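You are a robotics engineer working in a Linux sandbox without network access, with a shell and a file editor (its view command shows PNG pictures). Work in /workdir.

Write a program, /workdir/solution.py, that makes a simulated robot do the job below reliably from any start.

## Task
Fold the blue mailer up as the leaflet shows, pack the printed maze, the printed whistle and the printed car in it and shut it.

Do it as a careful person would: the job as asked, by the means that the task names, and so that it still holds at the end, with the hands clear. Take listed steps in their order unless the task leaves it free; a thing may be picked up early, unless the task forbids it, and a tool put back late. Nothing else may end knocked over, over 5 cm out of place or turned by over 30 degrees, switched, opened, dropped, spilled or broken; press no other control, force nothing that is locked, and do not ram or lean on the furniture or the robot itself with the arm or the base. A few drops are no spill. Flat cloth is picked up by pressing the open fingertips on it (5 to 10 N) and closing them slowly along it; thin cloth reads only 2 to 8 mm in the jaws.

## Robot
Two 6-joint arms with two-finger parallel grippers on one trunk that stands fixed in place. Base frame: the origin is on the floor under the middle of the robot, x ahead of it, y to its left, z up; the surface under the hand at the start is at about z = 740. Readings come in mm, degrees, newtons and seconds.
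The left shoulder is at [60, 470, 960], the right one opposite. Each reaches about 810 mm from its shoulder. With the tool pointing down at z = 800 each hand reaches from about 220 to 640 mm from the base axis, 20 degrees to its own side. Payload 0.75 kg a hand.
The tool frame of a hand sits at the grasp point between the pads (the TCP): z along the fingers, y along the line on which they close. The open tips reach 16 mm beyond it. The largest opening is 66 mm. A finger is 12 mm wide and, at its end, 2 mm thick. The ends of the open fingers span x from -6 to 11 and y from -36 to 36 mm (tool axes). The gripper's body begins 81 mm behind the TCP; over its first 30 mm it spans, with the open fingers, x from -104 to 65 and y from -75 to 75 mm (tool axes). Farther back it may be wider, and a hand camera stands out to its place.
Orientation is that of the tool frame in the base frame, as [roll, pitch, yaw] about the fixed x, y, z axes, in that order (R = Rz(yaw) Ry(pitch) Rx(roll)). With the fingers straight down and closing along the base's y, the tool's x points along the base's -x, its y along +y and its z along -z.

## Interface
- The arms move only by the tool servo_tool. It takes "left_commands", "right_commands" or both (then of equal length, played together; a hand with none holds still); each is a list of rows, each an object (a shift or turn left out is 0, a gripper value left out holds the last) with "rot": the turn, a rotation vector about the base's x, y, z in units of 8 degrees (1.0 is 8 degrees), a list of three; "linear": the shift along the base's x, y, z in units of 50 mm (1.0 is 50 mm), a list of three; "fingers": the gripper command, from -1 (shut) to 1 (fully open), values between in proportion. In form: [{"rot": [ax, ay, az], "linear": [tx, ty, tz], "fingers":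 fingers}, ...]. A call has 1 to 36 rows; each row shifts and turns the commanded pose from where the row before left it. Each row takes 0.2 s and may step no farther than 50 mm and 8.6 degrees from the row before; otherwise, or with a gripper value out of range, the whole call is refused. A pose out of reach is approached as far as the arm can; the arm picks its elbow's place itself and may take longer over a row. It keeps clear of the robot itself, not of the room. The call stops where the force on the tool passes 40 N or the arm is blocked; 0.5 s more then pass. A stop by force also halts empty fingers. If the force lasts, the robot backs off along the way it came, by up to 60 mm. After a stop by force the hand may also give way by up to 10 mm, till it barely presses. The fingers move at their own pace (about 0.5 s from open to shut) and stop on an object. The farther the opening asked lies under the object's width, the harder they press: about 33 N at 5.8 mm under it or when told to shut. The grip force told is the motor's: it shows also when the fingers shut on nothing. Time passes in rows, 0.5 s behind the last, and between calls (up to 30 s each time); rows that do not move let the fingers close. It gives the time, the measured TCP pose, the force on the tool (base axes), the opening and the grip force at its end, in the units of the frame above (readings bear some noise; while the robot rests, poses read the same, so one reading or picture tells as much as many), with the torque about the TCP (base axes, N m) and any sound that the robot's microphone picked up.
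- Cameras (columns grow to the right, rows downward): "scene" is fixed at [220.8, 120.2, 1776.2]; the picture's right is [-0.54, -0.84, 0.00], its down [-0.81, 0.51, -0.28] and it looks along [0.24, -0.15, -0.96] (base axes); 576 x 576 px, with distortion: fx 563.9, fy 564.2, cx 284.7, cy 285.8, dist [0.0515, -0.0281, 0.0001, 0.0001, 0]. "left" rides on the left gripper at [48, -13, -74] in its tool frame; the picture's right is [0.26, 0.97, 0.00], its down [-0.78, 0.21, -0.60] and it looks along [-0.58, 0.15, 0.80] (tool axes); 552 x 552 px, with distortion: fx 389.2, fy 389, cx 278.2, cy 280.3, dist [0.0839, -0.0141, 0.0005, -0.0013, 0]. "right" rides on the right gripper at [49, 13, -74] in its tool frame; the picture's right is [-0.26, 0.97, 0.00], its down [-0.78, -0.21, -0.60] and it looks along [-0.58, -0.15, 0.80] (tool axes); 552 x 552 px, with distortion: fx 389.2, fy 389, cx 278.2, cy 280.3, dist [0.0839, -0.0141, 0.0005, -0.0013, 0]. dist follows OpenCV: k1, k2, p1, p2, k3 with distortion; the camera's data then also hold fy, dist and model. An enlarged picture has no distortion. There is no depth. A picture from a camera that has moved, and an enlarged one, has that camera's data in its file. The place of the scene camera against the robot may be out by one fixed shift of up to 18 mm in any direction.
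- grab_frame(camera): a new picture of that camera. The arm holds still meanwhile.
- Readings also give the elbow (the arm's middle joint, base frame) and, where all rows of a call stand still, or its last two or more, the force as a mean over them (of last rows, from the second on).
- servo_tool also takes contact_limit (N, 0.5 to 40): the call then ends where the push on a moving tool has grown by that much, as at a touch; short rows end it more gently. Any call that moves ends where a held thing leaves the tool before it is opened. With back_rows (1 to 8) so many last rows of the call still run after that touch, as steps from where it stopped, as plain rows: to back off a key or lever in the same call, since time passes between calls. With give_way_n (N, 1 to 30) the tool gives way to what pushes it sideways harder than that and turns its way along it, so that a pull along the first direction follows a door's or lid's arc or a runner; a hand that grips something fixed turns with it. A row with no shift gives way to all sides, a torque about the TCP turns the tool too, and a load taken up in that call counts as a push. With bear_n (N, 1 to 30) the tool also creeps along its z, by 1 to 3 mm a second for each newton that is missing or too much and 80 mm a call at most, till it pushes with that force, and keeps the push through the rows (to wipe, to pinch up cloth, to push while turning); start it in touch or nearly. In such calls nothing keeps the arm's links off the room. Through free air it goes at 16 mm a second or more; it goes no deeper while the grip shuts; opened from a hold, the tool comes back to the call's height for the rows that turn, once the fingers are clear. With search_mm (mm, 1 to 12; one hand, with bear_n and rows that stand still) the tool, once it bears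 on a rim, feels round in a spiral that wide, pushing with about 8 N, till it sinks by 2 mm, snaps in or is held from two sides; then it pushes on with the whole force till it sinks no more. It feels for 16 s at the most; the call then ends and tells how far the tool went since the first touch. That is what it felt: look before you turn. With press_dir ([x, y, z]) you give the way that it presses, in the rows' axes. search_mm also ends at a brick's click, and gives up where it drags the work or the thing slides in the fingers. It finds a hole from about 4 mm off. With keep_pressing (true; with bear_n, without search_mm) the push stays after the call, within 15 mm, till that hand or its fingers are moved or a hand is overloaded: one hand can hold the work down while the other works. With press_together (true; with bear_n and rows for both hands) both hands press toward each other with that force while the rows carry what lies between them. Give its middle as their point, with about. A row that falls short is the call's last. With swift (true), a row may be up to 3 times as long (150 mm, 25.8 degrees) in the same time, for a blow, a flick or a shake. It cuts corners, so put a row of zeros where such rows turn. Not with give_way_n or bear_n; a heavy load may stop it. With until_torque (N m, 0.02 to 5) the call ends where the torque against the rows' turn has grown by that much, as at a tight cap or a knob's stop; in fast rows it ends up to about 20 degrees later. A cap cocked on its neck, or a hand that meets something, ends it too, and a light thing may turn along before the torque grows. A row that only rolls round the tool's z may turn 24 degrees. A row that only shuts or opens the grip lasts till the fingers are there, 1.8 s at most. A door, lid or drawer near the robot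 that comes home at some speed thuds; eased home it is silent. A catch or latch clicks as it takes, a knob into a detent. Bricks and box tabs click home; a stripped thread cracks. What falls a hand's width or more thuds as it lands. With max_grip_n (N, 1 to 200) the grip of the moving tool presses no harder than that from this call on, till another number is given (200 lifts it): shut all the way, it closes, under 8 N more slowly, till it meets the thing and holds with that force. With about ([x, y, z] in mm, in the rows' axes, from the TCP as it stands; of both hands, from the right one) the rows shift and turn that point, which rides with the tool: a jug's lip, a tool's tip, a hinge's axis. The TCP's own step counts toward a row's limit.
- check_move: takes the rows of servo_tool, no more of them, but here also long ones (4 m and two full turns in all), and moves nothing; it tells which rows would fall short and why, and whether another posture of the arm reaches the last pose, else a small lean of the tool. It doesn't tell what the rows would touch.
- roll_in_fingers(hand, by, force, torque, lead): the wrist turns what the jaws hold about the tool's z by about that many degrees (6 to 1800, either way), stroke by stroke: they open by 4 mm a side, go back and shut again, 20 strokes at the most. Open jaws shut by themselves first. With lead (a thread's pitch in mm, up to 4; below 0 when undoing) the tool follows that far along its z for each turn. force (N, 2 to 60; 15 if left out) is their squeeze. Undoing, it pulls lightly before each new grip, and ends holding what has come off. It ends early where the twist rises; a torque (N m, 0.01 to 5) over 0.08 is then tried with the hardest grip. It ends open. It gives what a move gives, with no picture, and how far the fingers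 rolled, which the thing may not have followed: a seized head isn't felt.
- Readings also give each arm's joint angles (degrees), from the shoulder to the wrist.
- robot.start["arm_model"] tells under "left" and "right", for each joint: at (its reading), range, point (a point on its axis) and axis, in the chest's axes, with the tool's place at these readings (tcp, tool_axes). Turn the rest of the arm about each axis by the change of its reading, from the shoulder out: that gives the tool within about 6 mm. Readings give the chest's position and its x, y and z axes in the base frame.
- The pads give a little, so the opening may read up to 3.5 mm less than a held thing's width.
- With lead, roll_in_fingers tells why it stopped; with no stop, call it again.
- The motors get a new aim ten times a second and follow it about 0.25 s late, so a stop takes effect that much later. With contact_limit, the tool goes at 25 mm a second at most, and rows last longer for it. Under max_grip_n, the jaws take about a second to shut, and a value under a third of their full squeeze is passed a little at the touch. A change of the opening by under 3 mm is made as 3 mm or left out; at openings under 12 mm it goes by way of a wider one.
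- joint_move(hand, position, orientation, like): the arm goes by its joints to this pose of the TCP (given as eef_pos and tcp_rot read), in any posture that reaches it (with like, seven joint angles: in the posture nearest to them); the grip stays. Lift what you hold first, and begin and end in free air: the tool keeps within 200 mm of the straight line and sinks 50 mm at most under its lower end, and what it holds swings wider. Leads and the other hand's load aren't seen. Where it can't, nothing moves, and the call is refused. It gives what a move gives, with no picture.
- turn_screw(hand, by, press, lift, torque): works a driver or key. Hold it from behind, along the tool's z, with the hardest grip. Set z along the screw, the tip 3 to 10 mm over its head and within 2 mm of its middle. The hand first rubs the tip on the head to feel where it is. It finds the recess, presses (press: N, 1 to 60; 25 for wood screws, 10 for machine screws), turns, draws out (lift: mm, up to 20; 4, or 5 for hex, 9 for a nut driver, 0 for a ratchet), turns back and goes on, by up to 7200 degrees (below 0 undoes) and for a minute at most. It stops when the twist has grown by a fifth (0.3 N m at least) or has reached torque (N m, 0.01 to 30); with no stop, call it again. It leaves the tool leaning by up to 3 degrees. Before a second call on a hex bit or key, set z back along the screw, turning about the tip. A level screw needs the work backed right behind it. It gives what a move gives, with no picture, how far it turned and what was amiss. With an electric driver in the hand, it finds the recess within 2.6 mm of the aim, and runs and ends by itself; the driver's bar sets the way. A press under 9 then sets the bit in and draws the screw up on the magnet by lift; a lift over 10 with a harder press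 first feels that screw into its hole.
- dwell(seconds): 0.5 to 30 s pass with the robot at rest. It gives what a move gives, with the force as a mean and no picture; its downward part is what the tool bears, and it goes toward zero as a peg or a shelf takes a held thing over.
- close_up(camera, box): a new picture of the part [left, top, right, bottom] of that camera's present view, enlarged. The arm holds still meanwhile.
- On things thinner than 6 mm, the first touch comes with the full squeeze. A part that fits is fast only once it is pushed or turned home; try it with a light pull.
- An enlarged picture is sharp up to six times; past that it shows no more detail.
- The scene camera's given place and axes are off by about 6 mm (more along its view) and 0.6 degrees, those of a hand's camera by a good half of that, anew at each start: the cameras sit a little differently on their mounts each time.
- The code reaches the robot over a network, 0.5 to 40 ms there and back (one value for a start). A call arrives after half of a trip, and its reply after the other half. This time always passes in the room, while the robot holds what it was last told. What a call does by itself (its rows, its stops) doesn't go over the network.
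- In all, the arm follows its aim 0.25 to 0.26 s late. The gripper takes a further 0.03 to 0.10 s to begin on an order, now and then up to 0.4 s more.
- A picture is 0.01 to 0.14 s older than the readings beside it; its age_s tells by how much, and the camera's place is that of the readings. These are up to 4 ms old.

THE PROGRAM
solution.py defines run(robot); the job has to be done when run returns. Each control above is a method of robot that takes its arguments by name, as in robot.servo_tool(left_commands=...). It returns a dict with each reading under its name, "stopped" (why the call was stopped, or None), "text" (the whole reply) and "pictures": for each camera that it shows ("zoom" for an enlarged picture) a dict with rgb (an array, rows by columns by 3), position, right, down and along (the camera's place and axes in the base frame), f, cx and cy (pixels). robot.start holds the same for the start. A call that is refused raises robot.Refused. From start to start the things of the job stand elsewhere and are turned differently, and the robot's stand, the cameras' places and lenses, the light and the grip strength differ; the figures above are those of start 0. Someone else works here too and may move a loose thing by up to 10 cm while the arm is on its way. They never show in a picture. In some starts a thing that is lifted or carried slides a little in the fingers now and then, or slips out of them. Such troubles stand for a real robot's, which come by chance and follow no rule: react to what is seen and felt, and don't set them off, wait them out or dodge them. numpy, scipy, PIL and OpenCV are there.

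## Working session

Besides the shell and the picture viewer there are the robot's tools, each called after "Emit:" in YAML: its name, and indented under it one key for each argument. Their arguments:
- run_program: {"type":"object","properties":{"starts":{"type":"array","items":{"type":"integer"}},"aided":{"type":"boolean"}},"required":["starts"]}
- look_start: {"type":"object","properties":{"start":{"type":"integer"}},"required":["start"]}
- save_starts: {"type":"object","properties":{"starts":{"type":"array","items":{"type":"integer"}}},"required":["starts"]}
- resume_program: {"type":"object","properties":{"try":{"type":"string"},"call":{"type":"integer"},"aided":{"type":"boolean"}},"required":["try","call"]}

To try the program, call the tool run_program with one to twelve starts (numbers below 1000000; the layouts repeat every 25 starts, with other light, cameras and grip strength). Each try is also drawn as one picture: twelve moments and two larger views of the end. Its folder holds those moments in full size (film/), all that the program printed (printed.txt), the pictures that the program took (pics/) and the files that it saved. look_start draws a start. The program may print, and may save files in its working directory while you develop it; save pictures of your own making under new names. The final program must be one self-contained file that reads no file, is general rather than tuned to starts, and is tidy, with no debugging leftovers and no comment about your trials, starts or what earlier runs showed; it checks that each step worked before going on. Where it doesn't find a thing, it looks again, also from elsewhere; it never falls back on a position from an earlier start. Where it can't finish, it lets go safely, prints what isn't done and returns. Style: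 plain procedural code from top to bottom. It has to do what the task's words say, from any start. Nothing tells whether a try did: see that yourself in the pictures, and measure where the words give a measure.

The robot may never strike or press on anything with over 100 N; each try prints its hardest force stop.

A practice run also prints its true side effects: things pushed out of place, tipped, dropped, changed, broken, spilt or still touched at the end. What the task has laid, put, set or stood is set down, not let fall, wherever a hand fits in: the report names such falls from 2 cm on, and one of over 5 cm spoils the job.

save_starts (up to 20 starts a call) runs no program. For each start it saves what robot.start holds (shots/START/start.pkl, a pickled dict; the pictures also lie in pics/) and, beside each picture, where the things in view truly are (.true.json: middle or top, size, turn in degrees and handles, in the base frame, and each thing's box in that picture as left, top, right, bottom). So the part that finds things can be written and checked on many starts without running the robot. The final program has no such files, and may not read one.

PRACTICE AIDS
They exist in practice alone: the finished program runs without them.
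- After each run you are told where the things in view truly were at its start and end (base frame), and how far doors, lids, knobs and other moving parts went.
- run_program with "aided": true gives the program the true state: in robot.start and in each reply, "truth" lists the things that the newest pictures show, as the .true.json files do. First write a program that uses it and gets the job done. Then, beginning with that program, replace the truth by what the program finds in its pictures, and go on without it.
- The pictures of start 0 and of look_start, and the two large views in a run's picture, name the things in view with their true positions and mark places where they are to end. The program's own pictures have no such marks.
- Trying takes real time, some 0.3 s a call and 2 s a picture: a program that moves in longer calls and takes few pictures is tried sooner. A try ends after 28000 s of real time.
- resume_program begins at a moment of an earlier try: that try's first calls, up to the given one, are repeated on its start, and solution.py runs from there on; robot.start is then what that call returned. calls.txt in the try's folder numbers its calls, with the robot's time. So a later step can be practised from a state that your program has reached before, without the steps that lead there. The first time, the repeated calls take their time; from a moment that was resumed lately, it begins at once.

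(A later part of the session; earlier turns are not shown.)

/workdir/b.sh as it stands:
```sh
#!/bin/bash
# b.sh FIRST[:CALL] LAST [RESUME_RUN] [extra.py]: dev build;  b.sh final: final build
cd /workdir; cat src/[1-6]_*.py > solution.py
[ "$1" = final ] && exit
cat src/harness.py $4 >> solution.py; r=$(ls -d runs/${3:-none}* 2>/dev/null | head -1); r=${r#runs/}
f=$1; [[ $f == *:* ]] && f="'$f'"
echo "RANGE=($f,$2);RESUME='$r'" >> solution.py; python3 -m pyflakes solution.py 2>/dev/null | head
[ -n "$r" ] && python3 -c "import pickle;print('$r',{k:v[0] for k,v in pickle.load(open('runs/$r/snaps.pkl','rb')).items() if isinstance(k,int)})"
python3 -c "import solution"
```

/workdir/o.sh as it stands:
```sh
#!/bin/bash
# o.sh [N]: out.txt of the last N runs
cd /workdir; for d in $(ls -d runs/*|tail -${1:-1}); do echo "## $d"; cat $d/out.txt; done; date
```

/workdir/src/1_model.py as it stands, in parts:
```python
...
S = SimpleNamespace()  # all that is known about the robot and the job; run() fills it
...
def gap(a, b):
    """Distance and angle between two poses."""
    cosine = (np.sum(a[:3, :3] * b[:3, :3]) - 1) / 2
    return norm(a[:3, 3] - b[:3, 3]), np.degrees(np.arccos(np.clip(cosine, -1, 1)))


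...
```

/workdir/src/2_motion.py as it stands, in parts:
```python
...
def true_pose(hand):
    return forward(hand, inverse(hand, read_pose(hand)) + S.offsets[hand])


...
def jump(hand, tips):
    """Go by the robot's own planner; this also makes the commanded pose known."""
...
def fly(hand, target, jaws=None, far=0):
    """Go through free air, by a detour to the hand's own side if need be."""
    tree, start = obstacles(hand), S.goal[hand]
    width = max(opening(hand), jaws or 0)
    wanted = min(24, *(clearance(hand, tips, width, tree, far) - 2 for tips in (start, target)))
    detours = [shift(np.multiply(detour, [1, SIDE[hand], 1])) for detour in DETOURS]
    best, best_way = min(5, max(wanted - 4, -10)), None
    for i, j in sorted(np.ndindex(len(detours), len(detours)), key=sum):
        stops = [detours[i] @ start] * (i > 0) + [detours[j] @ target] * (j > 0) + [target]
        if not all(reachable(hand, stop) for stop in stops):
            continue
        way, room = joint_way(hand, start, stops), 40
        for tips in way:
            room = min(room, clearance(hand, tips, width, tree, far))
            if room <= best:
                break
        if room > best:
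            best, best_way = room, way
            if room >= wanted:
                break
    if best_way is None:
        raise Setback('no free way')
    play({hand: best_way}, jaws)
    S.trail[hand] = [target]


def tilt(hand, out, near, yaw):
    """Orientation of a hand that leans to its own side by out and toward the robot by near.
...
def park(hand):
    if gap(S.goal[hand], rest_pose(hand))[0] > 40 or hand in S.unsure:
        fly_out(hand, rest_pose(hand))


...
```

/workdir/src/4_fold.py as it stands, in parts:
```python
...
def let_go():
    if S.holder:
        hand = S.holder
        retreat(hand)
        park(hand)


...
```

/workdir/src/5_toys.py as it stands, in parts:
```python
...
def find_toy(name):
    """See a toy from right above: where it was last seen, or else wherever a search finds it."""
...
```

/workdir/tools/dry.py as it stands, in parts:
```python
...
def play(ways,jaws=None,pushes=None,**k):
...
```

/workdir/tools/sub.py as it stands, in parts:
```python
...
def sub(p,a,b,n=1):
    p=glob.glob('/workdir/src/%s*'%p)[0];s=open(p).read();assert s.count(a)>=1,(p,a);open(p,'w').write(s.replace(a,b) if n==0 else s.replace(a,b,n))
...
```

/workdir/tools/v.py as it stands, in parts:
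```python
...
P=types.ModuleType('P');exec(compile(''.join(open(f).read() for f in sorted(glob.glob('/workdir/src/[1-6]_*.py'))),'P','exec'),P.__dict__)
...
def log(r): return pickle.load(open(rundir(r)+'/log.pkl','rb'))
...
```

```bash
cd /workdir && cat src/5_toys.py src/6_main.py src/harness.py
```

```text
# ---------------------------------------------------------------- the toys

TOY_WIDTH = {'car': 26, 'whistle': 26, 'maze': 44}  # between the jaws
TOY_SLOT = {'car': (12, -52), 'whistle': (12, 52), 'maze': (12, 0)}  # (u, v) in the box, in the order of packing
WAITING_SPOTS = [(455, 350), (535, 350), (375, 350), (530, 270)]  # on the table, clear of the folding
SURVEY_SPOTS = [(490, 220), (370, 270), (560, 120), (470, 340), (300, 150), (420, 60), (300, -100), (520, -60)]
PACKING_LEAN = 20


def toy_masks(view):
    """The pixels of each toy, by its colour against that of the wood."""
    red, green, blue = np.moveaxis(np.log(view.rgb + 6), 2, 0)
    wood = (view.tone < 0.1) & (view.rgb[..., 0] > 90)
    greenness, blueness = (channel - red - np.median(np.r_[(channel - red)[wood], [usual] * 500])
                           for channel, usual in ((green, -0.25), (blue, -0.7)))
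    lit = view.rgb.max(2) > 30
    return {'car': lit & (greenness < -0.35), 'whistle': lit & (greenness > 0.42) & (green > blue + 0.2),
            'maze': lit & (blueness < -0.42) & (greenness > -0.1) & (greenness < 0.2)}


def toys_in(view):
    """Each toy in view: the point to grip it by, the bearing of its length, and its footprint."""
    grid = np.moveaxis(np.mgrid[150:720, -400:460, 0:1][..., 0], 0, -1) + (TABLE + 11) * Z
    pixels = project(view, grid).astype(np.float32)
    pixels[(grid - view.camera[:3, 3]) @ view.camera[:3, 2] < 40] = -9
    toys = {}
    for name, mask in toy_masks(view).items():
        plan = cv2.remap(mask.astype(np.uint8), pixels[..., 0], pixels[..., 1], cv2.INTER_NEAREST)
        plan = cv2.morphologyEx(cv2.morphologyEx(plan, cv2.MORPH_CLOSE, np.ones((5, 5))), cv2.MORPH_OPEN, np.ones((4, 4)))
        outlines = [outline for outline in cv2.findContours(plan, cv2.RETR_EXTERNAL, cv2.CHAIN_APPROX_NONE)[0]
                    if 300 < cv2.contourArea(outline) < 4500]
        if not outlines:
            continue
        outline = max(outlines, key=cv2.contourArea)
        points = grid[outline[:, 0, 1], outline[:, 0, 0], :2].astype(np.float32)
        middle, size, heading = cv2.minAreaRect(points)
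        heading += 90 * (size[1] > size[0])
        if name == 'whistle':
            depth = cv2.distanceTransform(cv2.drawContours(0 * plan, [outline], 0, 1, -1), cv2.DIST_L2, 5)
            middle = grid[depth > depth.max() - 1.5].mean(0)[:2]
            heading = bearing(points[norm(points - middle, axis=1) > 24].sum(0)
                              - middle * (norm(points - middle, axis=1) > 24).sum())
        toys[name] = SimpleNamespace(place=np.array(middle), heading=heading, outline=points[::3], size=sorted(size))
    return toys


def look_down(spot, distance):
    """Note the toys that the left hand's camera sees from above a spot."""
    tree = obstacles('left')
    for higher in (0, 60, 120, 180):
        for out, near, yaw in ((0, 24, -10), (10, 24, 0), (0, 24, -35), (25, 10, 60), (10, 0, 180)):
            tips = view_pose('left', np.r_[spot, TABLE], (out, near, yaw), distance + higher)
            if reachable('left', tips, 5) and clearance('left', tips, OPEN, tree) > 20:
                fly('left', tips, OPEN)
                seen = toys_in(hand_view('left'))
                S.toys.update(seen)
                return seen
    return {}


def find_toy(name):
    """See a toy from right above: where it was last seen, or else wherever a search finds it."""
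    for spot in ([S.toys[name].place] if name in S.toys else []) + SURVEY_SPOTS:
        distance = 240 if name in S.toys else 400
        for _ in range(4):
            toy = look_down(spot, distance).get(name)
            if toy is None:
                S.toys.pop(name, None)
                break
            if distance < 300 and norm(toy.place - spot) < 20:
                return toy
            spot, distance = toy.place, 240
    raise GiveUp(f'the {name} was not found')


def toy_grip(place, heading, lean, floor=0):
    """The left hand on a toy, jaws across the heading, leaning back along it."""
    rotation = turn(heading * Z) @ tilt('left', 0, lean, 0)
    return back(pose(rotation, np.r_[place, TABLE + floor + 10]), -5 / cos(lean))


def grips(name, toy, leans, askew):
    """The ways to take a toy, as (heading, lean), that the arm reaches with room to spare; the roomiest first."""
    tree, found = obstacles('left'), []
    others = [other.outline for key, other in S.toys.items() if key != name]
    neighbours = cKDTree(np.concatenate(others + [np.zeros((1, 2))]))
    for heading in [toy.heading + a + b for a in range(0, 360, 90 if name == 'maze' else 180) for b in askew]:
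        for lean in leans:
            tips = toy_grip(toy.place, heading, lean)
            fingers = apply(tips, np.outer([-1, 1], (TOY_WIDTH[name] / 2 + 11) * V))[:, :2]
            room = min(neighbours.query(fingers)[0].min() + 2, 16, clearance('left', tips, None, tree, toy.place[0]))
            if room > 6 and all(reachable('left', up(tips, height), 4) for height in (0, 50)):
                found.append((abs(lean) / 20 + abs(inverse('left', tips)[5] + 100) / 100 - room, heading, lean))
    return [(heading, lean) for _, heading, lean in sorted(found)]


def take(name, tips):
    """Grip a toy and lift it just over the others."""
    fly('left', up(tips, 50), TOY_WIDTH[name] + 16, tips[0, 3])
    go('left', [up(tips, 12)], 12)
    go('left', [tips], 4)
    stay('left', jaws=0)
    stay('left')
    go('left', [up(tips, 32)], 8)
    check_grip(name)


def check_grip(name):
    if opening('left') < 10:
        raise Setback(f'the {name} is not in the fingers')


def set_down(name, tips):
    check_grip(name)
    go('left', [up(tips, 10)], 10)
    go('left', [up(tips, 0.5)], 3)
    S.toys[name].place = tips[:2, 3]
    stay('left', 3, jaws=min(opening('left') + 11, OPEN))


def is_waiting(name):
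    """Whether a toy lies clear of the folding, in a way that it can be packed from."""
    toy = S.toys[name]
    return toy.place[1] > (250 if toy.place[0] > 470 else 315) and bool(grips(name, toy, [PACKING_LEAN], [0]))


def set_aside(name):
    """Move a toy to a free waiting spot, turned for packing."""
    toy = find_toy(name)
    if is_waiting(name):
        return
    spots = [spot for spot in WAITING_SPOTS
             if all(norm(other.place - spot) > 68 for key, other in S.toys.items() if key != name)]
    for heading, lean in grips(name, toy, (0, 20, -20, -35, -45), (0, 25, -25, 50, -50) if name == 'whistle' else [0]):
        start = toy_grip(toy.place, heading, lean)
        turns = (25 - toy.heading + np.arange(-720, 721, 90 if name == 'maze' else 180))
        for spot, twist in ((spot, twist) for spot in spots for twist in sorted(turns, key=abs)[:2]):
            end = toy_grip(spot, heading + twist, lean)
            way = [toy_grip(toy.place + share * (spot - toy.place), heading + share * twist, lean)
                   for share in np.linspace(0, 1, 16)]
            if is_free([up(tips, 32) for tips in way] + [end], toy.place[0]):
                take(name, start)
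                go('left', [up(tips, 32) for tips in way[1:]], 20)
                set_down(name, end)
                go('left', [up(end, 55)])
                find_toy(name)
                return
    raise Setback(f'no way to move the {name}')


def is_free(way, far=0):
    """Whether the left hand can follow a way without its wrist winding up or its body meeting anything."""
    tree, rolls = obstacles('left'), [inverse('left', tips)[5] for tips in way]
    return abs(np.diff(rolls)).max() < 90 and all(clearance('left', tips, None, tree, far) > 6 for tips in way)


def is_packed(name):
    if name not in S.toys:
        return False
    outline = apply(inv(S.box), np.c_[S.toys[name].outline, np.full(len(S.toys[name].outline), TABLE)])
    return bool((abs(outline[:, :2]).max(0) < (60, 86)).all())


def pack(name):
    """Carry a toy low over the table to the tray, lift it over the left wall and set it on the floor."""
    let_go()
    toy = find_toy(name)
    if is_packed(name):
        return
    if not is_waiting(name):
        set_aside(name)
        return
    heading, lean = grips(name, toy, [PACKING_LEAN], [0])[0]
    u, v = TOY_SLOT[name]
    u -= 8 * cos(heading - toy.heading) * (name == 'whistle')
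    ahead = bearing(S.box[:2, 0])
    slot = toy_grip(apply(S.box, [u, v, 0])[:2], ahead, lean, CARD + abs(v) / 15)
    slot[:3, :3] = turn(in_base('left', v * 0.27 * U)) @ slot[:3, :3]  # lean away from the near side wall
    over = up(toy_grip(apply(S.box, [0, 0.6 * v, 0])[:2], ahead, lean), HEIGHT + 26)
    beside = toy_grip(apply(S.box, [-10, 165, 0])[:2], ahead, lean)
    start = toy_grip(toy.place, heading, lean)
    take(name, start)
    play({'left': joint_way('left', S.goal['left'], [up(toy_grip((410, 290), ahead + 10, lean), 34)])})
    go('left', [up(beside, 32)], 25)
    check_grip(name)
    go('left', [up(beside, HEIGHT + 26), over], 25)
    entry = back(slot, 65)
    go('left', [entry, back(slot, 10)], 12)
    set_down(name, slot)
    go('left', [entry, up(entry, 45)], 12)
    find_toy(name)


# ---------------------------------------------------------------- the job

FLAT_PLACE = flat_pose(298, -100, 0)  # the flat blank clears the leaflet here
WORK_PLACE = flat_pose(395, -100, 0)  # here the hands have room in front of the mailer
PACKING_PLACE = flat_pose(395, -15, 0)  # here the left hand reaches into it


def recover():
    """Bring both hands out of the work, empty, to where they rest."""
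    for hand in sorted(SIDE, key=lambda hand: hand == S.holder):
        for leave in (lambda: release(hand), lambda: retreat(hand), lambda: park(hand)):
            try:
                leave()
            except Setback:
                continue


def release(hand):
    if S.reading[hand + '_gripper_force'] > 5 and opening(hand) > 1:
        stay(hand, 3, jaws=min(opening(hand) + 20, OPEN), max_grip_n=200)


def attempt(action, *arguments):
    try:
        action(*arguments)
    except Setback:
        recover()


def bring_to(place, distance=8, angle=2.5):
    S.place = place
    for _ in range(5):
        if not is_at(place, distance, angle):
            attempt(slide, place)


def work(what, done, action, hand=None, ranges=None, tries=4):
    """Repeat an action until the pictures show its result. hand looks at the mailer after each go."""
    for _ in range(tries):
        if done():
            return
        if S.place is not None:
            bring_to(S.place, 14, 4)
        attempt(action)
        if hand:
            attempt(look, hand, ranges)
    if not done():
        raise GiveUp(what)


def bent(name, least):
    return lambda: S.angles[name] >= least


def begin(robot):
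    S.robot, S.reading = robot, robot.start
    S.offsets, S.slack, S.drift = ({hand: np.zeros(6) for hand in SIDE} for _ in range(3))
    S.mount = {hand: inv(read_pose(hand)) @ camera_pose(robot.start['pictures'][hand]) for hand in SIDE}
    S.command, S.goal, S.push, S.trail, S.bare_view, S.toys, S.peaks = ({} for _ in range(7))
    S.unsure = set()
    S.angles = dict.fromkeys(NAMES[1:], 0.0)
    S.holder = S.hold = S.place = None
    S.clicks = 0
    for hand in SIDE:
        jump(hand, rest_pose(hand))


def clear_table():
    for name in TOY_WIDTH:
        work(f'the {name} could not be moved out of the way', lambda: name in S.toys and is_waiting(name),
             lambda: set_aside(name), tries=5)
    park('left')


def place_blank():
    look('right')
    bring_to(FLAT_PLACE)


def start_back_wall():
    def action():
        lift_lid() if S.angles['right wing'] > 14 else pry_wing()

    work('the back wall could not be raised', bent('back', 28), action, 'right',
         {'back': (0, 70), 'right wing': (-5, 45)}, tries=7)
    bring_to(WORK_PLACE)


def raise_back_wall():
    work('the back wall does not stand', bent('back', 84), fold_back, 'right',
         {'back': (30, 110), 'right back ear': (-35, 15), 'left back ear': (-35, 15)})


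def raise_front_wall():
    def action():
        lift_front() if S.angles['front'] > 8 else pry_front()

    work('the front wall could not be raised', bent('front', 28), action, 'right', {'front': (0, 70)}, tries=7)
    work('the front wall does not stand', bent('front', 84), fold_front, 'right',
         {'front': (20, 110), 'right front ear': (-35, 15), 'left front ear': (-35, 15)})


def fold_ears(hand):
    for end in ('back', 'front'):
        name = f'{hand} {end} ear'
        work(f'the {name} is not folded in', bent(name, 72), lambda: fold_ear(hand, end), hand,
             {end: (65, 100), name: (-30, 120)})


def side_ranges(hand):
    return {hand + ' outer': (0, 100), hand + ' inner': (-5, 110)}


def side_bend(hand):
    return sum(S.angles[hand + ' ' + part] for part in ('outer', 'top', 'inner'))


def fold_side(hand):
    def start():
        lift_side(hand) if side_bend(hand) > 12 else pry_side(hand)

    if hand == 'left':
        for end in ('back', 'front'):
            work(f'the {end} wall leans out', bent(end, 84), lambda: straighten(end), hand, {end: (65, 100)})
    else:
        work('the right wing is in the way', lambda: S.angles['right wing'] < 4, lambda: flatten_wing(hand), hand,
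             {'right wing': (-25, 30)})
    work(f'the {hand} side could not be raised', bent(hand + ' outer', 30), start, hand, side_ranges(hand), tries=7)
    clicks = S.clicks
    work(f'the {hand} side is not rolled in', bent(hand + ' outer', 80), lambda: roll_side(hand), hand,
         {hand + ' outer': (30, 100)}, tries=1)
    for again in (False, True, True):
        if S.clicks < clicks + 2:
            attempt(latch_side, hand, again)
    if S.clicks == clicks:
        raise GiveUp(f'the tabs of the {hand} side did not click')


def pack_toys():
    bring_to(PACKING_PLACE)
    for name in TOY_SLOT:
        work(f'the {name} is not packed', lambda: is_packed(name), lambda: pack(name), tries=6)
    look('left')


def fold_lid_flaps():
    work('the tuck flap is not folded', bent('tuck', 52), fold_tuck, 'right', {'tuck': (0, 100)})
    for hand in ('right', 'left'):
        work(f'the {hand} wing is not folded', bent(hand + ' wing', 88), lambda: fold_wing(hand), hand,
             {hand + ' wing': (-10, 120)})


def shut_lid():
    work('the lid is not shut', bent('lid', 86), close_lid, 'right', {'lid': (0, 96), 'tuck': (50, 120)}, tries=1)
    let_go()
    park('right')


STEPS = [calibrate, clear_table, place_blank, start_back_wall, raise_back_wall, raise_front_wall,
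         lambda: fold_ears('right'), lambda: fold_ears('left'), lambda: fold_side('left'), lambda: fold_side('right'),
         pack_toys, fold_lid_flaps, shut_lid]


def run(robot):
    begin(robot)
    try:
        for step in STEPS:
            step()
        print('The mailer is folded, packed and shut.')
    except (GiveUp, Setback) as reason:
        recover()
        print('Not done:', reason)


# ======== dev harness
import sys,pickle,copy,time,traceback;sys.path.insert(0,'/workdir')
import dev as _d
np.set_printoptions(precision=1,suppress=True,linewidth=220)
H=SimpleNamespace(n=0,out=None,log=[],snaps={},views=[],shown={},t0=time.time(),near={})
_d.S.update(truth={},n=0)
def say(*a):
    if H.out is None: H.out=open('out.txt','w')
    print(*a,file=H.out,flush=True)
def _short(n):
    p=n.split()
    if p[0] not in SIDE: return n
    return {'front ear':'earF','back ear':'earB'}.get(' '.join(p[1:]),p[1])+p[0][0].upper()
def _truth():
    if 'blue mailer' not in _d.S['truth']: return None,{}
    A=_d.ang();return _d.box(),{n:A.get(_short(n),0) for n in NAMES[1:]}
_call=call
def call(control,**k):
    o=_call(control,**k);H.n+=1;_d.S['n']=H.n;_d.note(o);B,A=_truth()
    if o.get('heard'): say('   ',H.n,'heard',o['heard'])
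    if o.get('stopped'): say('   ',H.n,'STOP',o['stopped'],[f.name for f in traceback.extract_stack() if f.name not in('call','play','go')][-2:])
    hs=[h for h in SIDE if h+'_commands' in k]
    H.log.append(dict(n=H.n,name=control,by=[f.name for f in traceback.extract_stack()[:-1] if f.name not in('call','play','go','stay','<lambda>','wrapped','dwell')][-1],hands=hs,rows=len(k[hs[0]+'_commands']) if hs else 0,B=B,A=A,
        read={a:b for a,b in S.reading.items() if a not in('pictures','truth','arm_model')},goal=dict(S.goal),cmd=dict(S.command),drift=dict(S.drift),off=dict(S.offsets),true={h:true_pose(h) for h in SIDE},box=getattr(S,'box',None),
        toys={a[8:]:(t['centre'],t.get('yaw'),t.get('tilt')) for a,t in _d.S['truth'].items() if a.startswith('printed')},age={a[12:]:H.n-t['n'] for a,t in _d.S['truth'].items()}))
    return o
_play=play
def play(ways,jaws=None,pushes=None,**k):
    by=[f.name for f in traceback.extract_stack() if f.name not in('play','go','stay')][-1]
    if by!='fly' and hasattr(S,'box'):
        from coll import clear
        F={_short(n):T for n,T in zip(NAMES,panel_frames(S.box,_truth()[1] or S.angles))};bad={}
        for h,w in ways.items():
            for m in range(len(w)-1,-1,-3):
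                g=OTHER[h];T=ways[g][min(m,len(ways[g])-1)] if g in ways else S.goal[g]
                if not reachable(h,w[m]): say('    UNREACHABLE',by,h,w[m][:3,3],inverse(h,w[m]));break
                for a,b in clear(h,inverse(h,w[m]),opening(h),inverse(g,T),opening(g),F).items():
                    if b<(8 if 'other' in a or 'trunk' in a else 4): bad[h[0]+'.'+a]=min(b,bad.get(h[0]+'.'+a,99))
        if bad: say('    close',H.n+1,by,' '.join('%s=%.0f'%kv for kv in bad.items()))
    return _play(ways,jaws,pushes,**k)
_track=track
def track(views,ranges):
    before=(S.box,dict(S.angles));t=time.time();ok=_track(views,ranges);B,A=_truth();q=fit_quality(views,S.box,S.angles);txt=''
    H.views.append(dict(n=H.n,ns=[v.n for v in views],before=before,ranges=ranges,cams=[v.camera for v in views],B=B,A=A,after=(S.box,dict(S.angles))))
    for n in NAMES[1:]:
        a=S.angles[n];b=A.get(n,a)
        if abs(b-H.shown.get(n,0))>1.5 or abs(a-b)>3.5: txt+=' %s=%.0f'%(_short(n),a)+('(%.0f)'%b if abs(a-b)>1.5 else '');H.shown[n]=b
    e=' e%.0f,%.0f,%.1f'%(*(inv(B)@S.box)[:2,3],bearing((inv(B)@S.box)[:2,0])) if B is not None else ''
    say('  ',H.n,'see' if ok else 'LOST','%.2f'%q[0],'%.0f,%.0f,%.1f'%(*S.box[:2,3],bearing(S.box[:2,0]))+e+txt);return ok
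_hv=hand_view
def hand_view(h):
    v=_hv(h);v.n=H.n;return v
def _wrap(name,after=None):
    f=globals()[name]
    def wrapped(*a,**k):
        n=H.n
        if after is None: H.snaps['c%d'%n]=_snap();say(n,name,*[x for x in a if isinstance(x,(str,int))])
        try: r=f(*a,**k)
        except Setback as e: say('    SETBACK',H.n,name,e);raise
        if after: after(r,*a)
        return r
    globals()[name]=wrapped
for _n in 'drag pull pry_wing lift_lid fold_back pry_front lift_front fold_front fold_ear straighten flatten_wing pry_side lift_side roll_side latch_side fold_tuck fold_wing close_lid set_aside pack recover'.split(): _wrap(_n)
_wrap('look',lambda *a:0)
_wrap('solve_calibration',lambda r,s:say('  cal misfit %.2f'%r,[len(v) for v in s.values()],*[S.offsets[h] for h in SIDE]))
def _toy(r,name):
    t=_d.S['truth'].get('printed '+name);say('  ',H.n,name,r.place.round(),'%.0f'%r.heading,np.round(r.size),*([t['centre'],t['yaw'],t.get('tilt')] if t else []))
_wrap('find_toy',_toy)
def _snap():
    return (H.n,dict(copy.deepcopy({k:({a:b for a,b in v.items() if a not in('pictures','truth')} if k=='reading' else v) for k,v in vars(S).items() if k not in('robot','bare_view')}),bare_view=S.bare_view),copy.deepcopy(_d.S['truth']))
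def run(robot):
    first,last=RANGE;key=first
    if isinstance(first,str): first,key=first.split(':');first,key=int(first),'c'+key
    if RESUME:
        n,st,tr=pickle.load(open('/workdir/runs/%s/snaps.pkl'%RESUME,'rb'))[key];vars(S).update(dict(push={},unsure=set()));vars(S).update(st);S.robot=robot;H.n=n;_d.S.update(truth=tr,n=n);H.shown=dict(S.angles)
    else: _d.note(robot.start);begin(robot)
    try:
        for i in range(first,last+1):
            H.snaps[i]=_snap()
            say('== step',i,'call',H.n,'t %.0f real %.0f'%(S.reading['clock'],time.time()-H.t0))
            if i<min(last,len(STEPS)): STEPS[i]()
        print('ok')
    except (GiveUp,Setback) as e: say('GIVEUP',e);print('Not done:',e)
    except Exception: say(traceback.format_exc()[-900:]);print('crash')
    finally:
        pickle.dump(H.snaps,open('snaps.pkl','wb'));pickle.dump(H.log,open('log.pkl','wb'));pickle.dump(H.views,open('views.pkl','wb'))
```

```bash
cd /workdir && ./o.sh | tail -50; cat tools/sub.py; cat tools/lt.py; cat tools/lg.py; ls runs | tail -5; df -h /workdir | tail -1
```

```text
## runs/072_start3
== step 9 call 432 t 1039 real 117
432 roll_side right
    439 STOP stopped in row 3 (right hand): the held thing left the tool; the commanded pose is now the measured one ['wrapped', 'roll_side']
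    446 heard click, click
   453 see 0.79 393,-97,0.9 e-1,1,-0.1 topL=90(81) innerL=90(98) earBL=92(90) outerR=89 topR=82(80) innerR=98 earFR=87(90) earBR=92(90)
== step 10 call 453 t 1080 real 141
453 pull
   466 see 0.75 395,-16,-0.1 e-2,2,0.2 topL=91(81) innerL=90(98)
466 pack car
   468 car [455. 351.] 24 [24. 52.] [458.0, 349.0, 749.0] -155.0 0
    close 477 pack l.housing/other.finger=1 l.body/other.finger=1 l.forearm/other.rail=2
    close 478 pack l.body/other.finger=1 l.forearm/other.finger=1 l.housing/other.finger=4
    close 479 set_down l.body/other.finger=6 l.forearm/other.finger=3
    close 480 set_down l.forearm/other.finger=2 l.body/other.finger=6
    close 481 set_down l.forearm/other.finger=3
    close 482 pack l.housing/other.finger=1 l.body/other.finger=1 l.forearm/other.rail=2 l.forearm/other.finger=1
   486 car [410. -36.] 180 [26. 51.] [413.0, -37.0, 752.0] -180.0 0
486 pack whistle
   488 whistle [535. 349.] 29 [26. 51.] [550.0, 350.0, 748.0] 12.0 0
    SETBACK 494 pack the whistle is not in the fingers
494 recover
497 pack whistle
   499 whistle [542. 358.] 30 [20. 51.] [551.0, 361.0, 753.0] 20.0 90
    SETBACK 505 pack the whistle is not in the fingers
505 recover
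507 pack whistle
   509 whistle [541. 357.] 34 [21. 52.] [547.0, 359.0, 753.0] 24.0 90
    SETBACK 515 pack the whistle is not in the fingers
515 recover
517 pack whistle
   519 whistle [537. 354.] 37 [21. 52.] [547.0, 359.0, 753.0] 27.0 90
    SETBACK 525 pack the whistle is not in the fingers
525 recover
527 pack whistle
   529 whistle [529. 366.] 38 [19. 52.] [536.0, 369.0, 753.0] 30.0 90
    SETBACK 535 pack the whistle is not in the fingers
535 recover
537 pack whistle
   539 whistle [520. 377.] 40 [19. 52.] [528.0, 381.0, 753.0] 33.0 90
    SETBACK 545 pack the whistle is not in the fingers
545 recover
GIVEUP the whistle is not packed
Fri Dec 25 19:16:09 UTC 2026
import glob
def sub(p,a,b,n=1):
    p=glob.glob('/workdir/src/%s*'%p)[0];s=open(p).read();assert s.count(a)>=1,(p,a);open(p,'w').write(s.replace(a,b) if n==0 else s.replace(a,b,n))
def cut(p,a,b,new):
    p=glob.glob('/workdir/src/%s*'%p)[0];s=open(p).read();i=s.index(a);j=s.index(b,i+1) if b else len(s);open(p,'w').write(s[:i]+new+s[j:])
"""lt.py RUN a b toy: left hand in base frame + toy truth"""
from v import *
r,a,b=sys.argv[1],int(sys.argv[2]),int(sys.argv[3])
for l in log(r):
    if a<=l['n']<=b and l['name']!='grab_frame':
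        T,G=l['true']['left'],l['goal']['left'];print(l['n'],l['by'][:9],T[:3,3].round(),(T-G)[:3,3],'z',T[:3,2].round(2).tolist(),'hd%.0f'%(P.bearing(T[:2,1])+90),np.round(l['read']['left_ft_force']),'w%.1f g%.0f'%(l['read']['left_width'],l['read']['left_gripper_force']),l['toys'].get(sys.argv[4]))
"""lg.py RUN a b names...: truth angles, forces and tracking per call"""
from v import *
r,a,b=sys.argv[1],int(sys.argv[2]),int(sys.argv[3]);inv=np.linalg.inv
for l in log(r):
    if a<=l['n']<=b and l['name']!='grab_frame':
        A={short(k):v for k,v in l['A'].items()};s='%d %s %s r%d'%(l['n'],l['by'][:11],''.join(h[0] for h in l['hands']),l['rows'])
        if l['B'] is not None: s+=' B%.0f,%.0f,%.1f'%(*l['B'][:2,3],P.bearing(l['B'][:2,0]))
        for h in (l['hands'] or []):
            if l['by']=='fly': continue
            T=inv(l['box'])@l['true'][h];G=inv(l['box'])@l['goal'][h];s+=' %s%s d%s F%s w%.0f'%(h[0],T[:3,3].round().astype(int),(T-G)[:3,3],np.round(l['read'][h+'_ft_force']).astype(int),l['read'][h+'_width'])
        print(s,*['%s=%.0f'%(k,A[k]) for k in sys.argv[4:]])
068_start3
069_start3
070_start3
071_start3
072_start3
/dev/vda        252G  2.1G   80G   3% /
```

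```bash
cd /workdir && cat > tools/flyerr.py <<'E'
"""flyerr.py RUNS: |true-goal| after fly"""
from v import *
for r in sys.argv[1:]:
    e=[]
    for l in log(r):
        if l['by']=='fly' and l['hands'] and l['rows']<36:
            h=l['hands'][0];e.append((round(P.gap(l['true'][h],l['goal'][h])[0],1),l['n']))
    print(r,len(e),np.percentile([a for a,_ in e],[50,90]),sorted(e)[-8:])
E
python3 tools/flyerr.py 066 067 068 069 070 071 072; sed -n 1,40p tools/v.py
```

```text
066 27 [1.7 3. ] [(np.float64(2.0), 31), (np.float64(2.1), 18), (np.float64(2.4), 4), (np.float64(2.9), 24), (np.float64(2.9), 36), (np.float64(3.1), 34), (np.float64(3.5), 49), (np.float64(4.7), 51)]
067 54 [2.  3.1] [(np.float64(2.7), 234), (np.float64(3.0), 168), (np.float64(3.1), 136), (np.float64(3.3), 134), (np.float64(3.4), 102), (np.float64(3.4), 189), (np.float64(3.7), 146), (np.float64(5.5), 167)]
068 34 [2.2 3.3] [(np.float64(2.9), 323), (np.float64(3.0), 269), (np.float64(3.1), 319), (np.float64(3.2), 305), (np.float64(3.4), 331), (np.float64(3.5), 303), (np.float64(9.5), 373), (np.float64(16.6), 370)]
069 15 [2.3 3.4] [(np.float64(2.3), 341), (np.float64(2.5), 329), (np.float64(2.9), 321), (np.float64(3.0), 331), (np.float64(3.2), 355), (np.float64(3.2), 370), (np.float64(3.5), 343), (np.float64(4.7), 345)]
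070 15 [2.2 3.3] [(np.float64(2.2), 381), (np.float64(2.4), 341), (np.float64(2.6), 329), (np.float64(2.7), 321), (np.float64(2.9), 331), (np.float64(2.9), 355), (np.float64(3.6), 343), (np.float64(4.9), 345)]
071 35 [1.7 2.7] [(np.float64(2.5), 321), (np.float64(2.5), 329), (np.float64(2.6), 403), (np.float64(2.7), 331), (np.float64(2.7), 429), (np.float64(2.8), 343), (np.float64(2.9), 374), (np.float64(5.2), 345)]
072 30 [33.1 34.3] [(np.float64(33.9), 496), (np.float64(34.2), 483), (np.float64(34.2), 500), (np.float64(34.3), 498), (np.float64(34.3), 507), (np.float64(34.4), 520), (np.float64(34.9), 487), (np.float64(35.3), 485)]
"""shared dev helpers: load final sources as module P, reload tracker inputs of a run"""
import sys,glob,pickle,json,types,numpy as np,cv2
sys.path.insert(0,'/workdir');sys.path.insert(0,'/workdir/tools')
np.set_printoptions(precision=1,suppress=True,linewidth=200)
P=types.ModuleType('P');exec(compile(''.join(open(f).read() for f in sorted(glob.glob('/workdir/src/[1-6]_*.py'))),'P','exec'),P.__dict__)
def rundir(r): return glob.glob('/workdir/runs/%s_*'%r)[0] if r else sorted(glob.glob('/workdir/runs/*'))[-1]
def loadcam(f):
    cam={k:(np.array(v) if isinstance(v,list) else v) for k,v in json.load(open(f[:-3]+'json')).items()};cam['rgb']=cv2.imread(f)[...,::-1].copy();return cam
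def log(r): return pickle.load(open(rundir(r)+'/log.pkl','rb'))
def grabs(r):
    d=rundir(r);G=[l['n'] for l in log(r) if l['name'] in('grab_frame','close_up')]
    F=sorted((f for f in glob.glob(d+'/pics/*.png')),key=lambda f:int(f.split('/')[-1].split('_')[0]))
    F=F[len(F)-len(G):];return dict(zip(G,F))
def tracks(r,only=None):
    g=grabs(r);out=[]
    for t in pickle.load(open(rundir(r)+'/views.pkl','rb')):
        if only and t['n'] not in only: continue
        ns=t.get('ns') or [n for n in g if n<=t['n']][-len(t['cams']):]
        t['files']=[g[n] for n in ns];t['run']=r;out.append(t)
    return out
def views(t): return [P.make_view(loadcam(f),c) for f,c in zip(t['files'],t['cams'])]
def short(n):
    p=n.split()
    if p[0] not in P.SIDE: return n
    return {'front ear':'earF','back ear':'earB'}.get(' '.join(p[1:]),p[1])+p[0][0].upper()
def overlay(v,box,ang,scale=1.5,img=None,col=(0,255,0)):
    if img is None: img=cv2.resize(np.clip(v.rgb[...,::-1]*1.2,0,255).astype(np.uint8),None,fx=scale,fy=scale,interpolation=cv2.INTER_CUBIC)
    e=P.visible_edges(v,P.panel_frames(box,ang));m,iv=P.edge_match(v,e.pixels,e.normals,P.slack_pixels(v,box,2))
    for p,a,b in zip(e.pixels,m,iv):
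        if np.all(abs(p)<3000): cv2.circle(img,tuple(np.round((p+.5)*scale-.5).astype(int).tolist()),1,col if a>.3 else (0,0,255) if b else (128,128,128),-1)
    return img
if __name__=='__main__':
    r=sys.argv[1];rows=[]
    for t in tracks(r,[int(a) for a in sys.argv[2:]]):
        rows.append(np.hstack([overlay(v,*t['after'],scale=1.3) for v in views(t)[-2:]]))
    cv2.imwrite('/workdir/view/a.png',np.vstack(rows))
```

```bash
cd /workdir/tools && python3 - <<'E'
from sub import *
sub('2',"""    play({hand: best_way}, jaws)
    S.trail[hand] = [target]
""","""    play({hand: best_way}, jaws)
    if gap(true_pose(hand), target)[0] > 8:  # the robot has shifted the command to keep clear of itself
        jump(hand, target)
    S.trail[hand] = [target]
""")
sub('5',"""    let_go()
    toy = find_toy(name)
    if is_packed""","""    let_go()
    park('right')
    toy = find_toy(name)
    if is_packed""")
E
cd ..
./b.sh 10:466 13 072
```

```text
072_start3 {9: 432, 10: 453}
```

Emit:
resume_program:
  try: "072_start3"
  call: 466
  aided: true

```text
start 3: the program ran to its end; ended at 1403 s after 122 calls; force stops 0; side effects: order box is still touched; picture: runs/073_start3/film.png
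truly, at the start (base frame, mm): blue mailer middle [325.0, -43.0, 741.0], turned -85.0 degrees; printed maze middle [397.0, 268.0, 748.0], turned -177.0 degrees; blue mailer inside top [329.0, -43.0, 743.0], turned -85.0 degrees; printed whistle middle [603.0, 107.0, 748.0], turned -79.0 degrees; printed car middle [510.0, 215.0, 749.0], turned -163.0 degrees; blue mailer back wall middle [417.0, -36.0, 741.0], turned to -0.0 degrees (shut 90.0, open 0.0); blue mailer right outer wall middle [336.0, -169.0, 741.0], turned to -0.0 degrees (shut 90.0, open 0.0); blue mailer front wall middle [234.0, -51.0, 741.0], turned to 0.0 degrees (shut 90.0, open 0.0); blue mailer right back ear middle [425.0, -152.0, 741.0], turned to 0.0 degrees (shut 90.0, open 0.0); blue mailer left outer wall middle [315.0, 82.0, 741.0], turned to -0.0 degrees (shut 90.0, open 0.0); blue mailer right wall top middle [339.0, -205.0, 741.0], turned to 0.0 degrees (shut 90.0, open 0.0); blue mailer left back ear middle [406.0, 80.0, 741.0], turned to 0.0 degrees (shut 90.0, open 0.0); blue mailer right front ear middle [245.0, -167.0, 741.0], turned to -0.0 degrees (shut 90.0, open 0.0); blue mailer lid middle [506.0, -29.0, 741.0], turned to -0.0 degrees (shut 90.0, open 0.0); blue mailer left front ear middle [226.0, 65.0, 741.0], turned to -0.0 degrees (shut 90.0, open 0.0); blue mailer right lid wing middle [515.0, -134.0, 741.0], turned to 0.0 degrees (shut 90.0, open 0.0)
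truly, at the end (base frame, mm): blue mailer middle [398.0, -16.0, 741.0], turned -90.0 degrees; printed maze middle [415.0, -17.0, 751.0], turned 180.0 degrees; blue mailer inside top [402.0, -16.0, 743.0], turned -90.0 degrees; printed whistle middle [419.0, 36.0, 751.0], turned -16.0 degrees; printed car middle [415.0, -69.0, 752.0], turned 180.0 degrees; blue mailer front wall middle [338.0, -15.0, 774.0], turned to 89.8 degrees (shut 90.0, open 0.0); blue mailer left front ear middle [366.0, 75.0, 773.0], turned to 89.5 degrees (shut 90.0, open 0.0); blue mailer left inner wall middle [398.0, 71.0, 775.0], turned to 97.7 degrees (shut 90.0, open 0.0); blue mailer left outer wall middle [398.0, 78.0, 774.0], turned to 89.6 degrees (shut 90.0, open 0.0); blue mailer left wall top middle [398.0, 75.0, 807.0], turned to 81.6 degrees (shut 90.0, open 0.0); blue mailer right front ear middle [364.0, -105.0, 773.0], turned to 89.5 degrees (shut 90.0, open 0.0); blue mailer right inner wall middle [397.0, -102.0, 776.0], turned to 98.5 degrees (shut 90.0, open 0.0); blue mailer back wall middle [456.0, -16.0, 774.0], turned to 90.5 degrees (shut 90.0, open 0.0); blue mailer right outer wall middle [397.0, -109.0, 774.0], turned to 89.6 degrees (shut 90.0, open 0.0); blue mailer right wall top middle [397.0, -106.0, 807.0], turned to 80.8 degrees (shut 90.0, open 0.0); blue mailer right lid wing middle [438.0, -116.0, 864.0], turned to 40.2 degrees (shut 90.0, open 0.0)
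truly, parts that move: blue mailer back wall turns from 90 (shut) to 0 (open) degrees: -0 at the start, -0 to 91.1 on the way, 90.5 at the end; blue mailer right outer wall turns from 90 (shut) to 0 (open) degrees: -0 at the start, -0 to 90.4 on the way, 89.6 at the end; blue mailer front wall turns from 90 (shut) to 0 (open) degrees: 0 at the start, 0 to 89.8 on the way, 89.8 at the end; blue mailer right back ear turns from 90 (shut) to 0 (open) degrees: 0 at the start, 0 to 92.4 on the way, 89.5 at the end; blue mailer left outer wall turns from 90 (shut) to 0 (open) degrees: -0 at the start, -0 to 89.6 on the way, 89.6 at the end; blue mailer right wall top turns from 90 (shut) to 0 (open) degrees: 0 at the start, 0 to 99.4 on the way, 80.8 at the end; blue mailer left back ear turns from 90 (shut) to 0 (open) degrees: 0 at the start, 0 to 89.5 on the way, 89.5 at the end; blue mailer right front ear turns from 90 (shut) to 0 (open) degrees: -0 at the start, -0 to 90.1 on the way, 89.5 at the end
Not done: the right wing is not folded
```

```bash
cd /workdir && ./o.sh
```

```text
## runs/073_start3
== step 10 call 466 t 1107 real 30
466 pack car
   469 car [455. 351.] 24 [24. 52.] [458.0, 349.0, 749.0] -155.0 0
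   485 car [410. -68.] 180 [23. 49.] [415.0, -70.0, 752.0] 180.0 0
485 pack whistle
   487 whistle [535. 350.] 29 [25. 51.] [550.0, 350.0, 748.0] 12.0 0
   503 whistle [404.  38.] 0 [26. 52.] [419.0, 34.0, 751.0] -16.0 0
503 pack maze
   505 maze [375. 350.] 115 [42. 44.] [378.0, 348.0, 748.0] -156.0 0
   521 maze [408. -18.] 90 [31. 42.] [415.0, -19.0, 751.0] -180.0 0
   525 see 0.79 395,-17,0.1 e-3,1,0.2 topL=91(81) innerL=90(98) earBL=92(90) topR=83(80) earFR=87(90) earBR=92(90)
== step 11 call 525 t 1200 real 66
525 fold_tuck
   535 see 0.81 396,-15,-0.2 e-2,2,0.1 topL=91(81) innerL=90(98)
   547 see 0.78 396,-15,-0.1 e-1,1,0.3 tuck=62 topL=91(81) innerL=90(98)
547 fold_wing right
   558 see 0.77 396,-15,-0.3 e-2,1,0.1 tuck=57(63) topL=91(82) innerL=90(98) wingR=35
558 fold_wing right
   568 see 0.78 396,-14,-0.4 e-1,2,-0.0 tuck=57(63) topL=91(82) innerL=90(98) wingR=37
568 fold_wing right
   578 see 0.77 396,-14,-0.3 e-2,2,0.1 tuck=57(63) topL=91(82) innerL=90(98) wingR=39
578 fold_wing right
   588 see 0.78 396,-14,-0.4 e-2,2,0.1 tuck=56(63) topL=91(82) innerL=90(98)
GIVEUP the right wing is not folded
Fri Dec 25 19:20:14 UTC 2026
```

View /workdir/runs/073_start3/film.png

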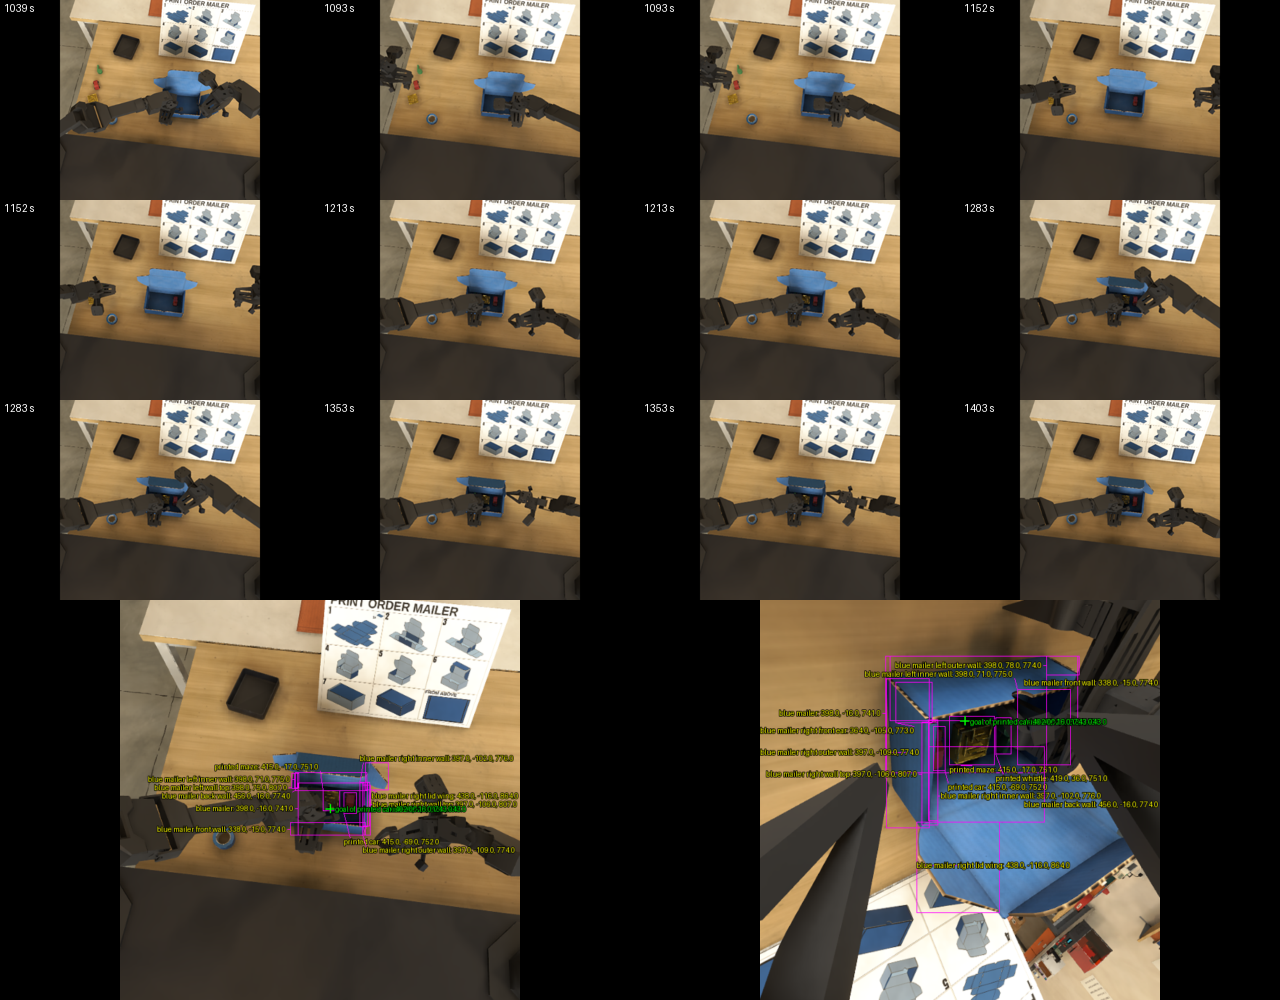

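```bash
cd /workdir && python3 tools/lg.py 073 525 560 wingR tuck lid back; grep -n "def wing" -A22 exp/s5.py exp/s4.py exp/s6.py 2>/dev/null | head -70; ls exp
```

```text
526 fly l r19 B398,-17,-0.3 wingR=-3 tuck=0 lid=-1 back=89
527 hold l r4 B398,-17,-0.3 l[-73  20  84] d[ 1.  -0.5  0.1] F[-7  9  1] w66 wingR=-3 tuck=0 lid=-1 back=89
528 bear_down l r5 B398,-17,-0.3 l[-73  20  12] d[ 0.6  0.  -2.1] F[ 0 -1  2] w66 wingR=-3 tuck=0 lid=-1 back=89
529 bear_down l r3 B398,-17,-0.3 l[-73  20   3] d[ 0.7 -0.1 -1.2] F[ 1 -1  3] w66 wingR=-3 tuck=0 lid=-1 back=89
530 bear_down l r2 B398,-17,-0.3 l[-73  20   2] d[ 0.9  0.1 -2.4] F[ 2 -6 12] w66 wingR=-3 tuck=0 lid=-1 back=89
531 bear_down l r2 B398,-17,-0.3 l[-73  20   1] d[ 0.8  0.3 -0.8] F[ 4 -8 27] w66 wingR=-3 tuck=0 lid=-1 back=89
532 fly r r9 B398,-17,-0.3 wingR=-3 tuck=0 lid=-1 back=89
534 fly r r6 B398,-17,-0.3 wingR=-3 tuck=0 lid=-1 back=89
536 fly r r25 B398,-17,-0.3 wingR=-3 tuck=0 lid=-1 back=89
537 fold_tuck r r6 B398,-17,-0.3 r[ 67 -56 218] d[ 1.   0.5 -0.7] F[-9 -4  3] w40 wingR=-3 tuck=0 lid=-1 back=89
538 fold_tuck r r4 B398,-17,-0.3 r[ 67 -56 218] d[ 1.7  0.9 -1.1] F[-8 -6  3] w2 wingR=-3 tuck=1 lid=-3 back=89
539 fold_tuck r r20 B398,-17,-0.3 r[ 27 -56 166] d[-1.6  1.3 -0.1] F[-9 -2  4] w2 wingR=-3 tuck=114 lid=-1 back=89
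540 fold_tuck  r0 B398,-17,-0.3 wingR=-3 tuck=114 lid=-1 back=89
541 fold_tuck r r9 B397,-17,-0.3 r[ 30 -56 199] d[-1.   1.1 -0.6] F[-3  0  0] w2 wingR=-3 tuck=64 lid=-1 back=89
542 fold_tuck r r3 B397,-17,-0.3 r[ 32 -56 200] d[1.  0.5 0.8] F[-2  0 -5] w40 wingR=-3 tuck=63 lid=-2 back=89
543 fold_tuck r r4 B397,-17,-0.3 r[  31 -116  199] d[-0.1  0.7 -0.1] F[ 8  3 -6] w40 wingR=-3 tuck=63 lid=-2 back=89
544 fly r r13 B398,-17,-0.3 wingR=-3 tuck=63 lid=-2 back=89
546 fly r r9 B398,-17,-0.3 wingR=-3 tuck=63 lid=-2 back=89
548 fly r r36 B397,-16,-0.3 wingR=-3 tuck=63 lid=-2 back=89
549 fly r r2 B397,-16,-0.3 wingR=-3 tuck=63 lid=-2 back=89
550 fold_wing r r6 B397,-17,-0.3 r[  85 -121  115] d[ 0.3  0.1 -0.4] F[-8 -4  4] w0 wingR=-3 tuck=63 lid=-2 back=89
551 fold_wing r r1 B397,-17,-0.3 r[  82 -121  116] d[-0.   0.1  0.3] F[10  2 -6] w0 wingR=-3 tuck=63 lid=-2 back=89
552 fold_wing  r0 B397,-16,-0.3 wingR=-3 tuck=63 lid=-2 back=89
553 fold_wing r r18 B398,-16,-0.2 r[ 21 -94 119] d[ 3.2 -3.2  0.9] F[ 6 -2 -3] w0 wingR=74 tuck=63 lid=-2 back=94
554 fold_wing r r5 B397,-16,-0.3 r[   1 -155  138] d[-0.5  0.2 -0.9] F[ 6  3 -7] w0 wingR=35 tuck=63 lid=-2 back=91
555 fly r r33 B397,-16,-0.3 wingR=35 tuck=63 lid=-2 back=91
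557 fly r r6 B397,-16,-0.4 wingR=35 tuck=63 lid=-2 back=91
559 fly r r30 B397,-16,-0.3 wingR=35 tuck=63 lid=-2 back=91
560 fold_wing r r6 B397,-16,-0.3 r[  52 -128  116] d[-0.5 -1.1 -0.9] F[-7 -4  4] w0 wingR=35 tuck=63 lid=-2 back=91
exp/s4.py:169:def wing(h,top=160,dwell=15):
exp/s4.py-170-    B=box();s=SIDE[h];A=ang();name='wing'+h[0].upper()
exp/s4.py-171-    def P(a,out=0):
exp/s4.py-172-        F=pan(name,dict(A,**{name:a}),B);p=app(np.linalg.inv(B)@F,[124+50,s*(82.2+44),-5-out])
exp/s4.py-173-        return B@hom(orient(s,np.interp(a,[60,160],[75,60]),np.interp(a,[0,60,160],[-10,0,40]),0),p)
exp/s4.py-174-    a0=A[name]-15
exp/s4.py-175-    fly(h,back(P(a0,5),70),-1);go1(h,[P(a0,5)],step=12)
exp/s4.py-176-    for a,b in ((a0,45),(45,100),(100,top)): go1(h,[P(c) for c in np.linspace(a,b,7)[1:]],step=7);show('wing%d'%b,h)
exp/s4.py-177-    wait(dwell);show('held',h);go1(h,[P(c) for c in np.linspace(top,85,7)[1:]],step=9);go1(h,[back(P(85),70)],step=15);show('off',h)
exp/s4.py-178-
exp/s4.py-179-def hold4(h,force=20):
exp/s4.py-180-    T=at(h,[-66,20,2],(8,0,90));fly(h,up(T,95),1);go1(h,[up(T,12)],step=15);go1(h,[up(T,2)],step=4);go1(h,[up(T,2)],p=[0,0,-force]);show('hold',h)
exp/s4.py:181:def wing(h,top=160,dwell=15):
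exp/s4.py-182-    B=box();s=SIDE[h];A=ang();name='wing'+h[0].upper()
exp/s4.py-183-    def P(a,out=0):
exp/s4.py-184-        F=pan(name,dict(A,**{name:a}),B);p=app(np.linalg.inv(B)@F,[124+50,s*(82.2+44),-5-out])
exp/s4.py-185-        return B@hom(orient(s,70,np.interp(a,[0,160],[10,25]),0),p)
exp/s4.py-186-    a0=A[name]-15
exp/s4.py-187-    fly(h,back(P(a0,5),70),-1);go1(h,[P(a0,5)],step=12)
exp/s4.py-188-    for a,b in ((a0,30),(30,60),(60,100),(100,top)): go1(h,[P(c) for c in np.linspace(a,b,7)[1:]],step=7);show('wing%d'%b,h)
exp/s4.py-189-    wait(dwell);show('held',h);go1(h,[P(c) for c in np.linspace(top,85,7)[1:]],step=9);go1(h,[back(P(85),70)],step=15);show('off',h)
exp/s4.py-190-def tuck(h,top=115,r=42,t=40):
exp/s4.py-191-    B=box();s=SIDE[h];A=ang()
exp/s4.py-192-    def P(a,out=0):
exp/s4.py-193-        F=pan('tuck',dict(A,tuck=a),B);return back(F@hom(frame([-sd(t),-s*cd(t),0],[1,0,0]),[238.6+r,s*57,0]),out)
exp/s4.py-194-    fly(h,P(0,60),0);go1(h,[P(0)],step=10);go1(h,[P(0)]*4,f=-1);show('grip',h)
exp/s4.py-195-    for a,b in ((0,40),(40,80),(80,top)): go1(h,[P(c) for c in np.linspace(a,b,7)[1:]],turn=7);show('tuck',h)
exp/s4.py-196-    wait(3);go1(h,[P(c) for c in np.linspace(top,.55*top,7)[1:]],turn=7);go1(h,[P(.55*top)]*3,f=0);go1(h,[P(.55*top,60)],step=15);show('off',h)
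exp/s4.py-197-
exp/s4.py-198-def close(h,s0=25,v=15):
exp/s4.py-199-    B=box();s=SIDE[h];A=ang();Bi=np.linalg.inv(B)
exp/s4.py-200-    def P(l,t,out=0):
exp/s4.py-201-        p=app(Bi@pan('tuck',dict(A,lid=l,tuck=t),B),[238.6+s0,s*v,-2-out])
exp/s4.py-202-        return B@hom(orient(s,np.interp(l+t,[60,170],[40,20]),np.interp(l+t,[60,170],[15,50]),-90),p)
exp/s4.py-203-    t0=A['tuck'];fly(h,back(P(0,t0,10),30),-1);go1(h,[P(0,t0,3)],step=10)
e1.py
e10.py
e11.py
e12.py
e13.py
e14.py
e15.py
e16.py
e17.py
e18.py
e19.py
e2.py
e20.py
e21.py
e22.py
e3.py
e4.py
e5.py
e6.py
e7.py
e8.py
e9.py
s1.py
s2.py
s3.py
s4.py
```

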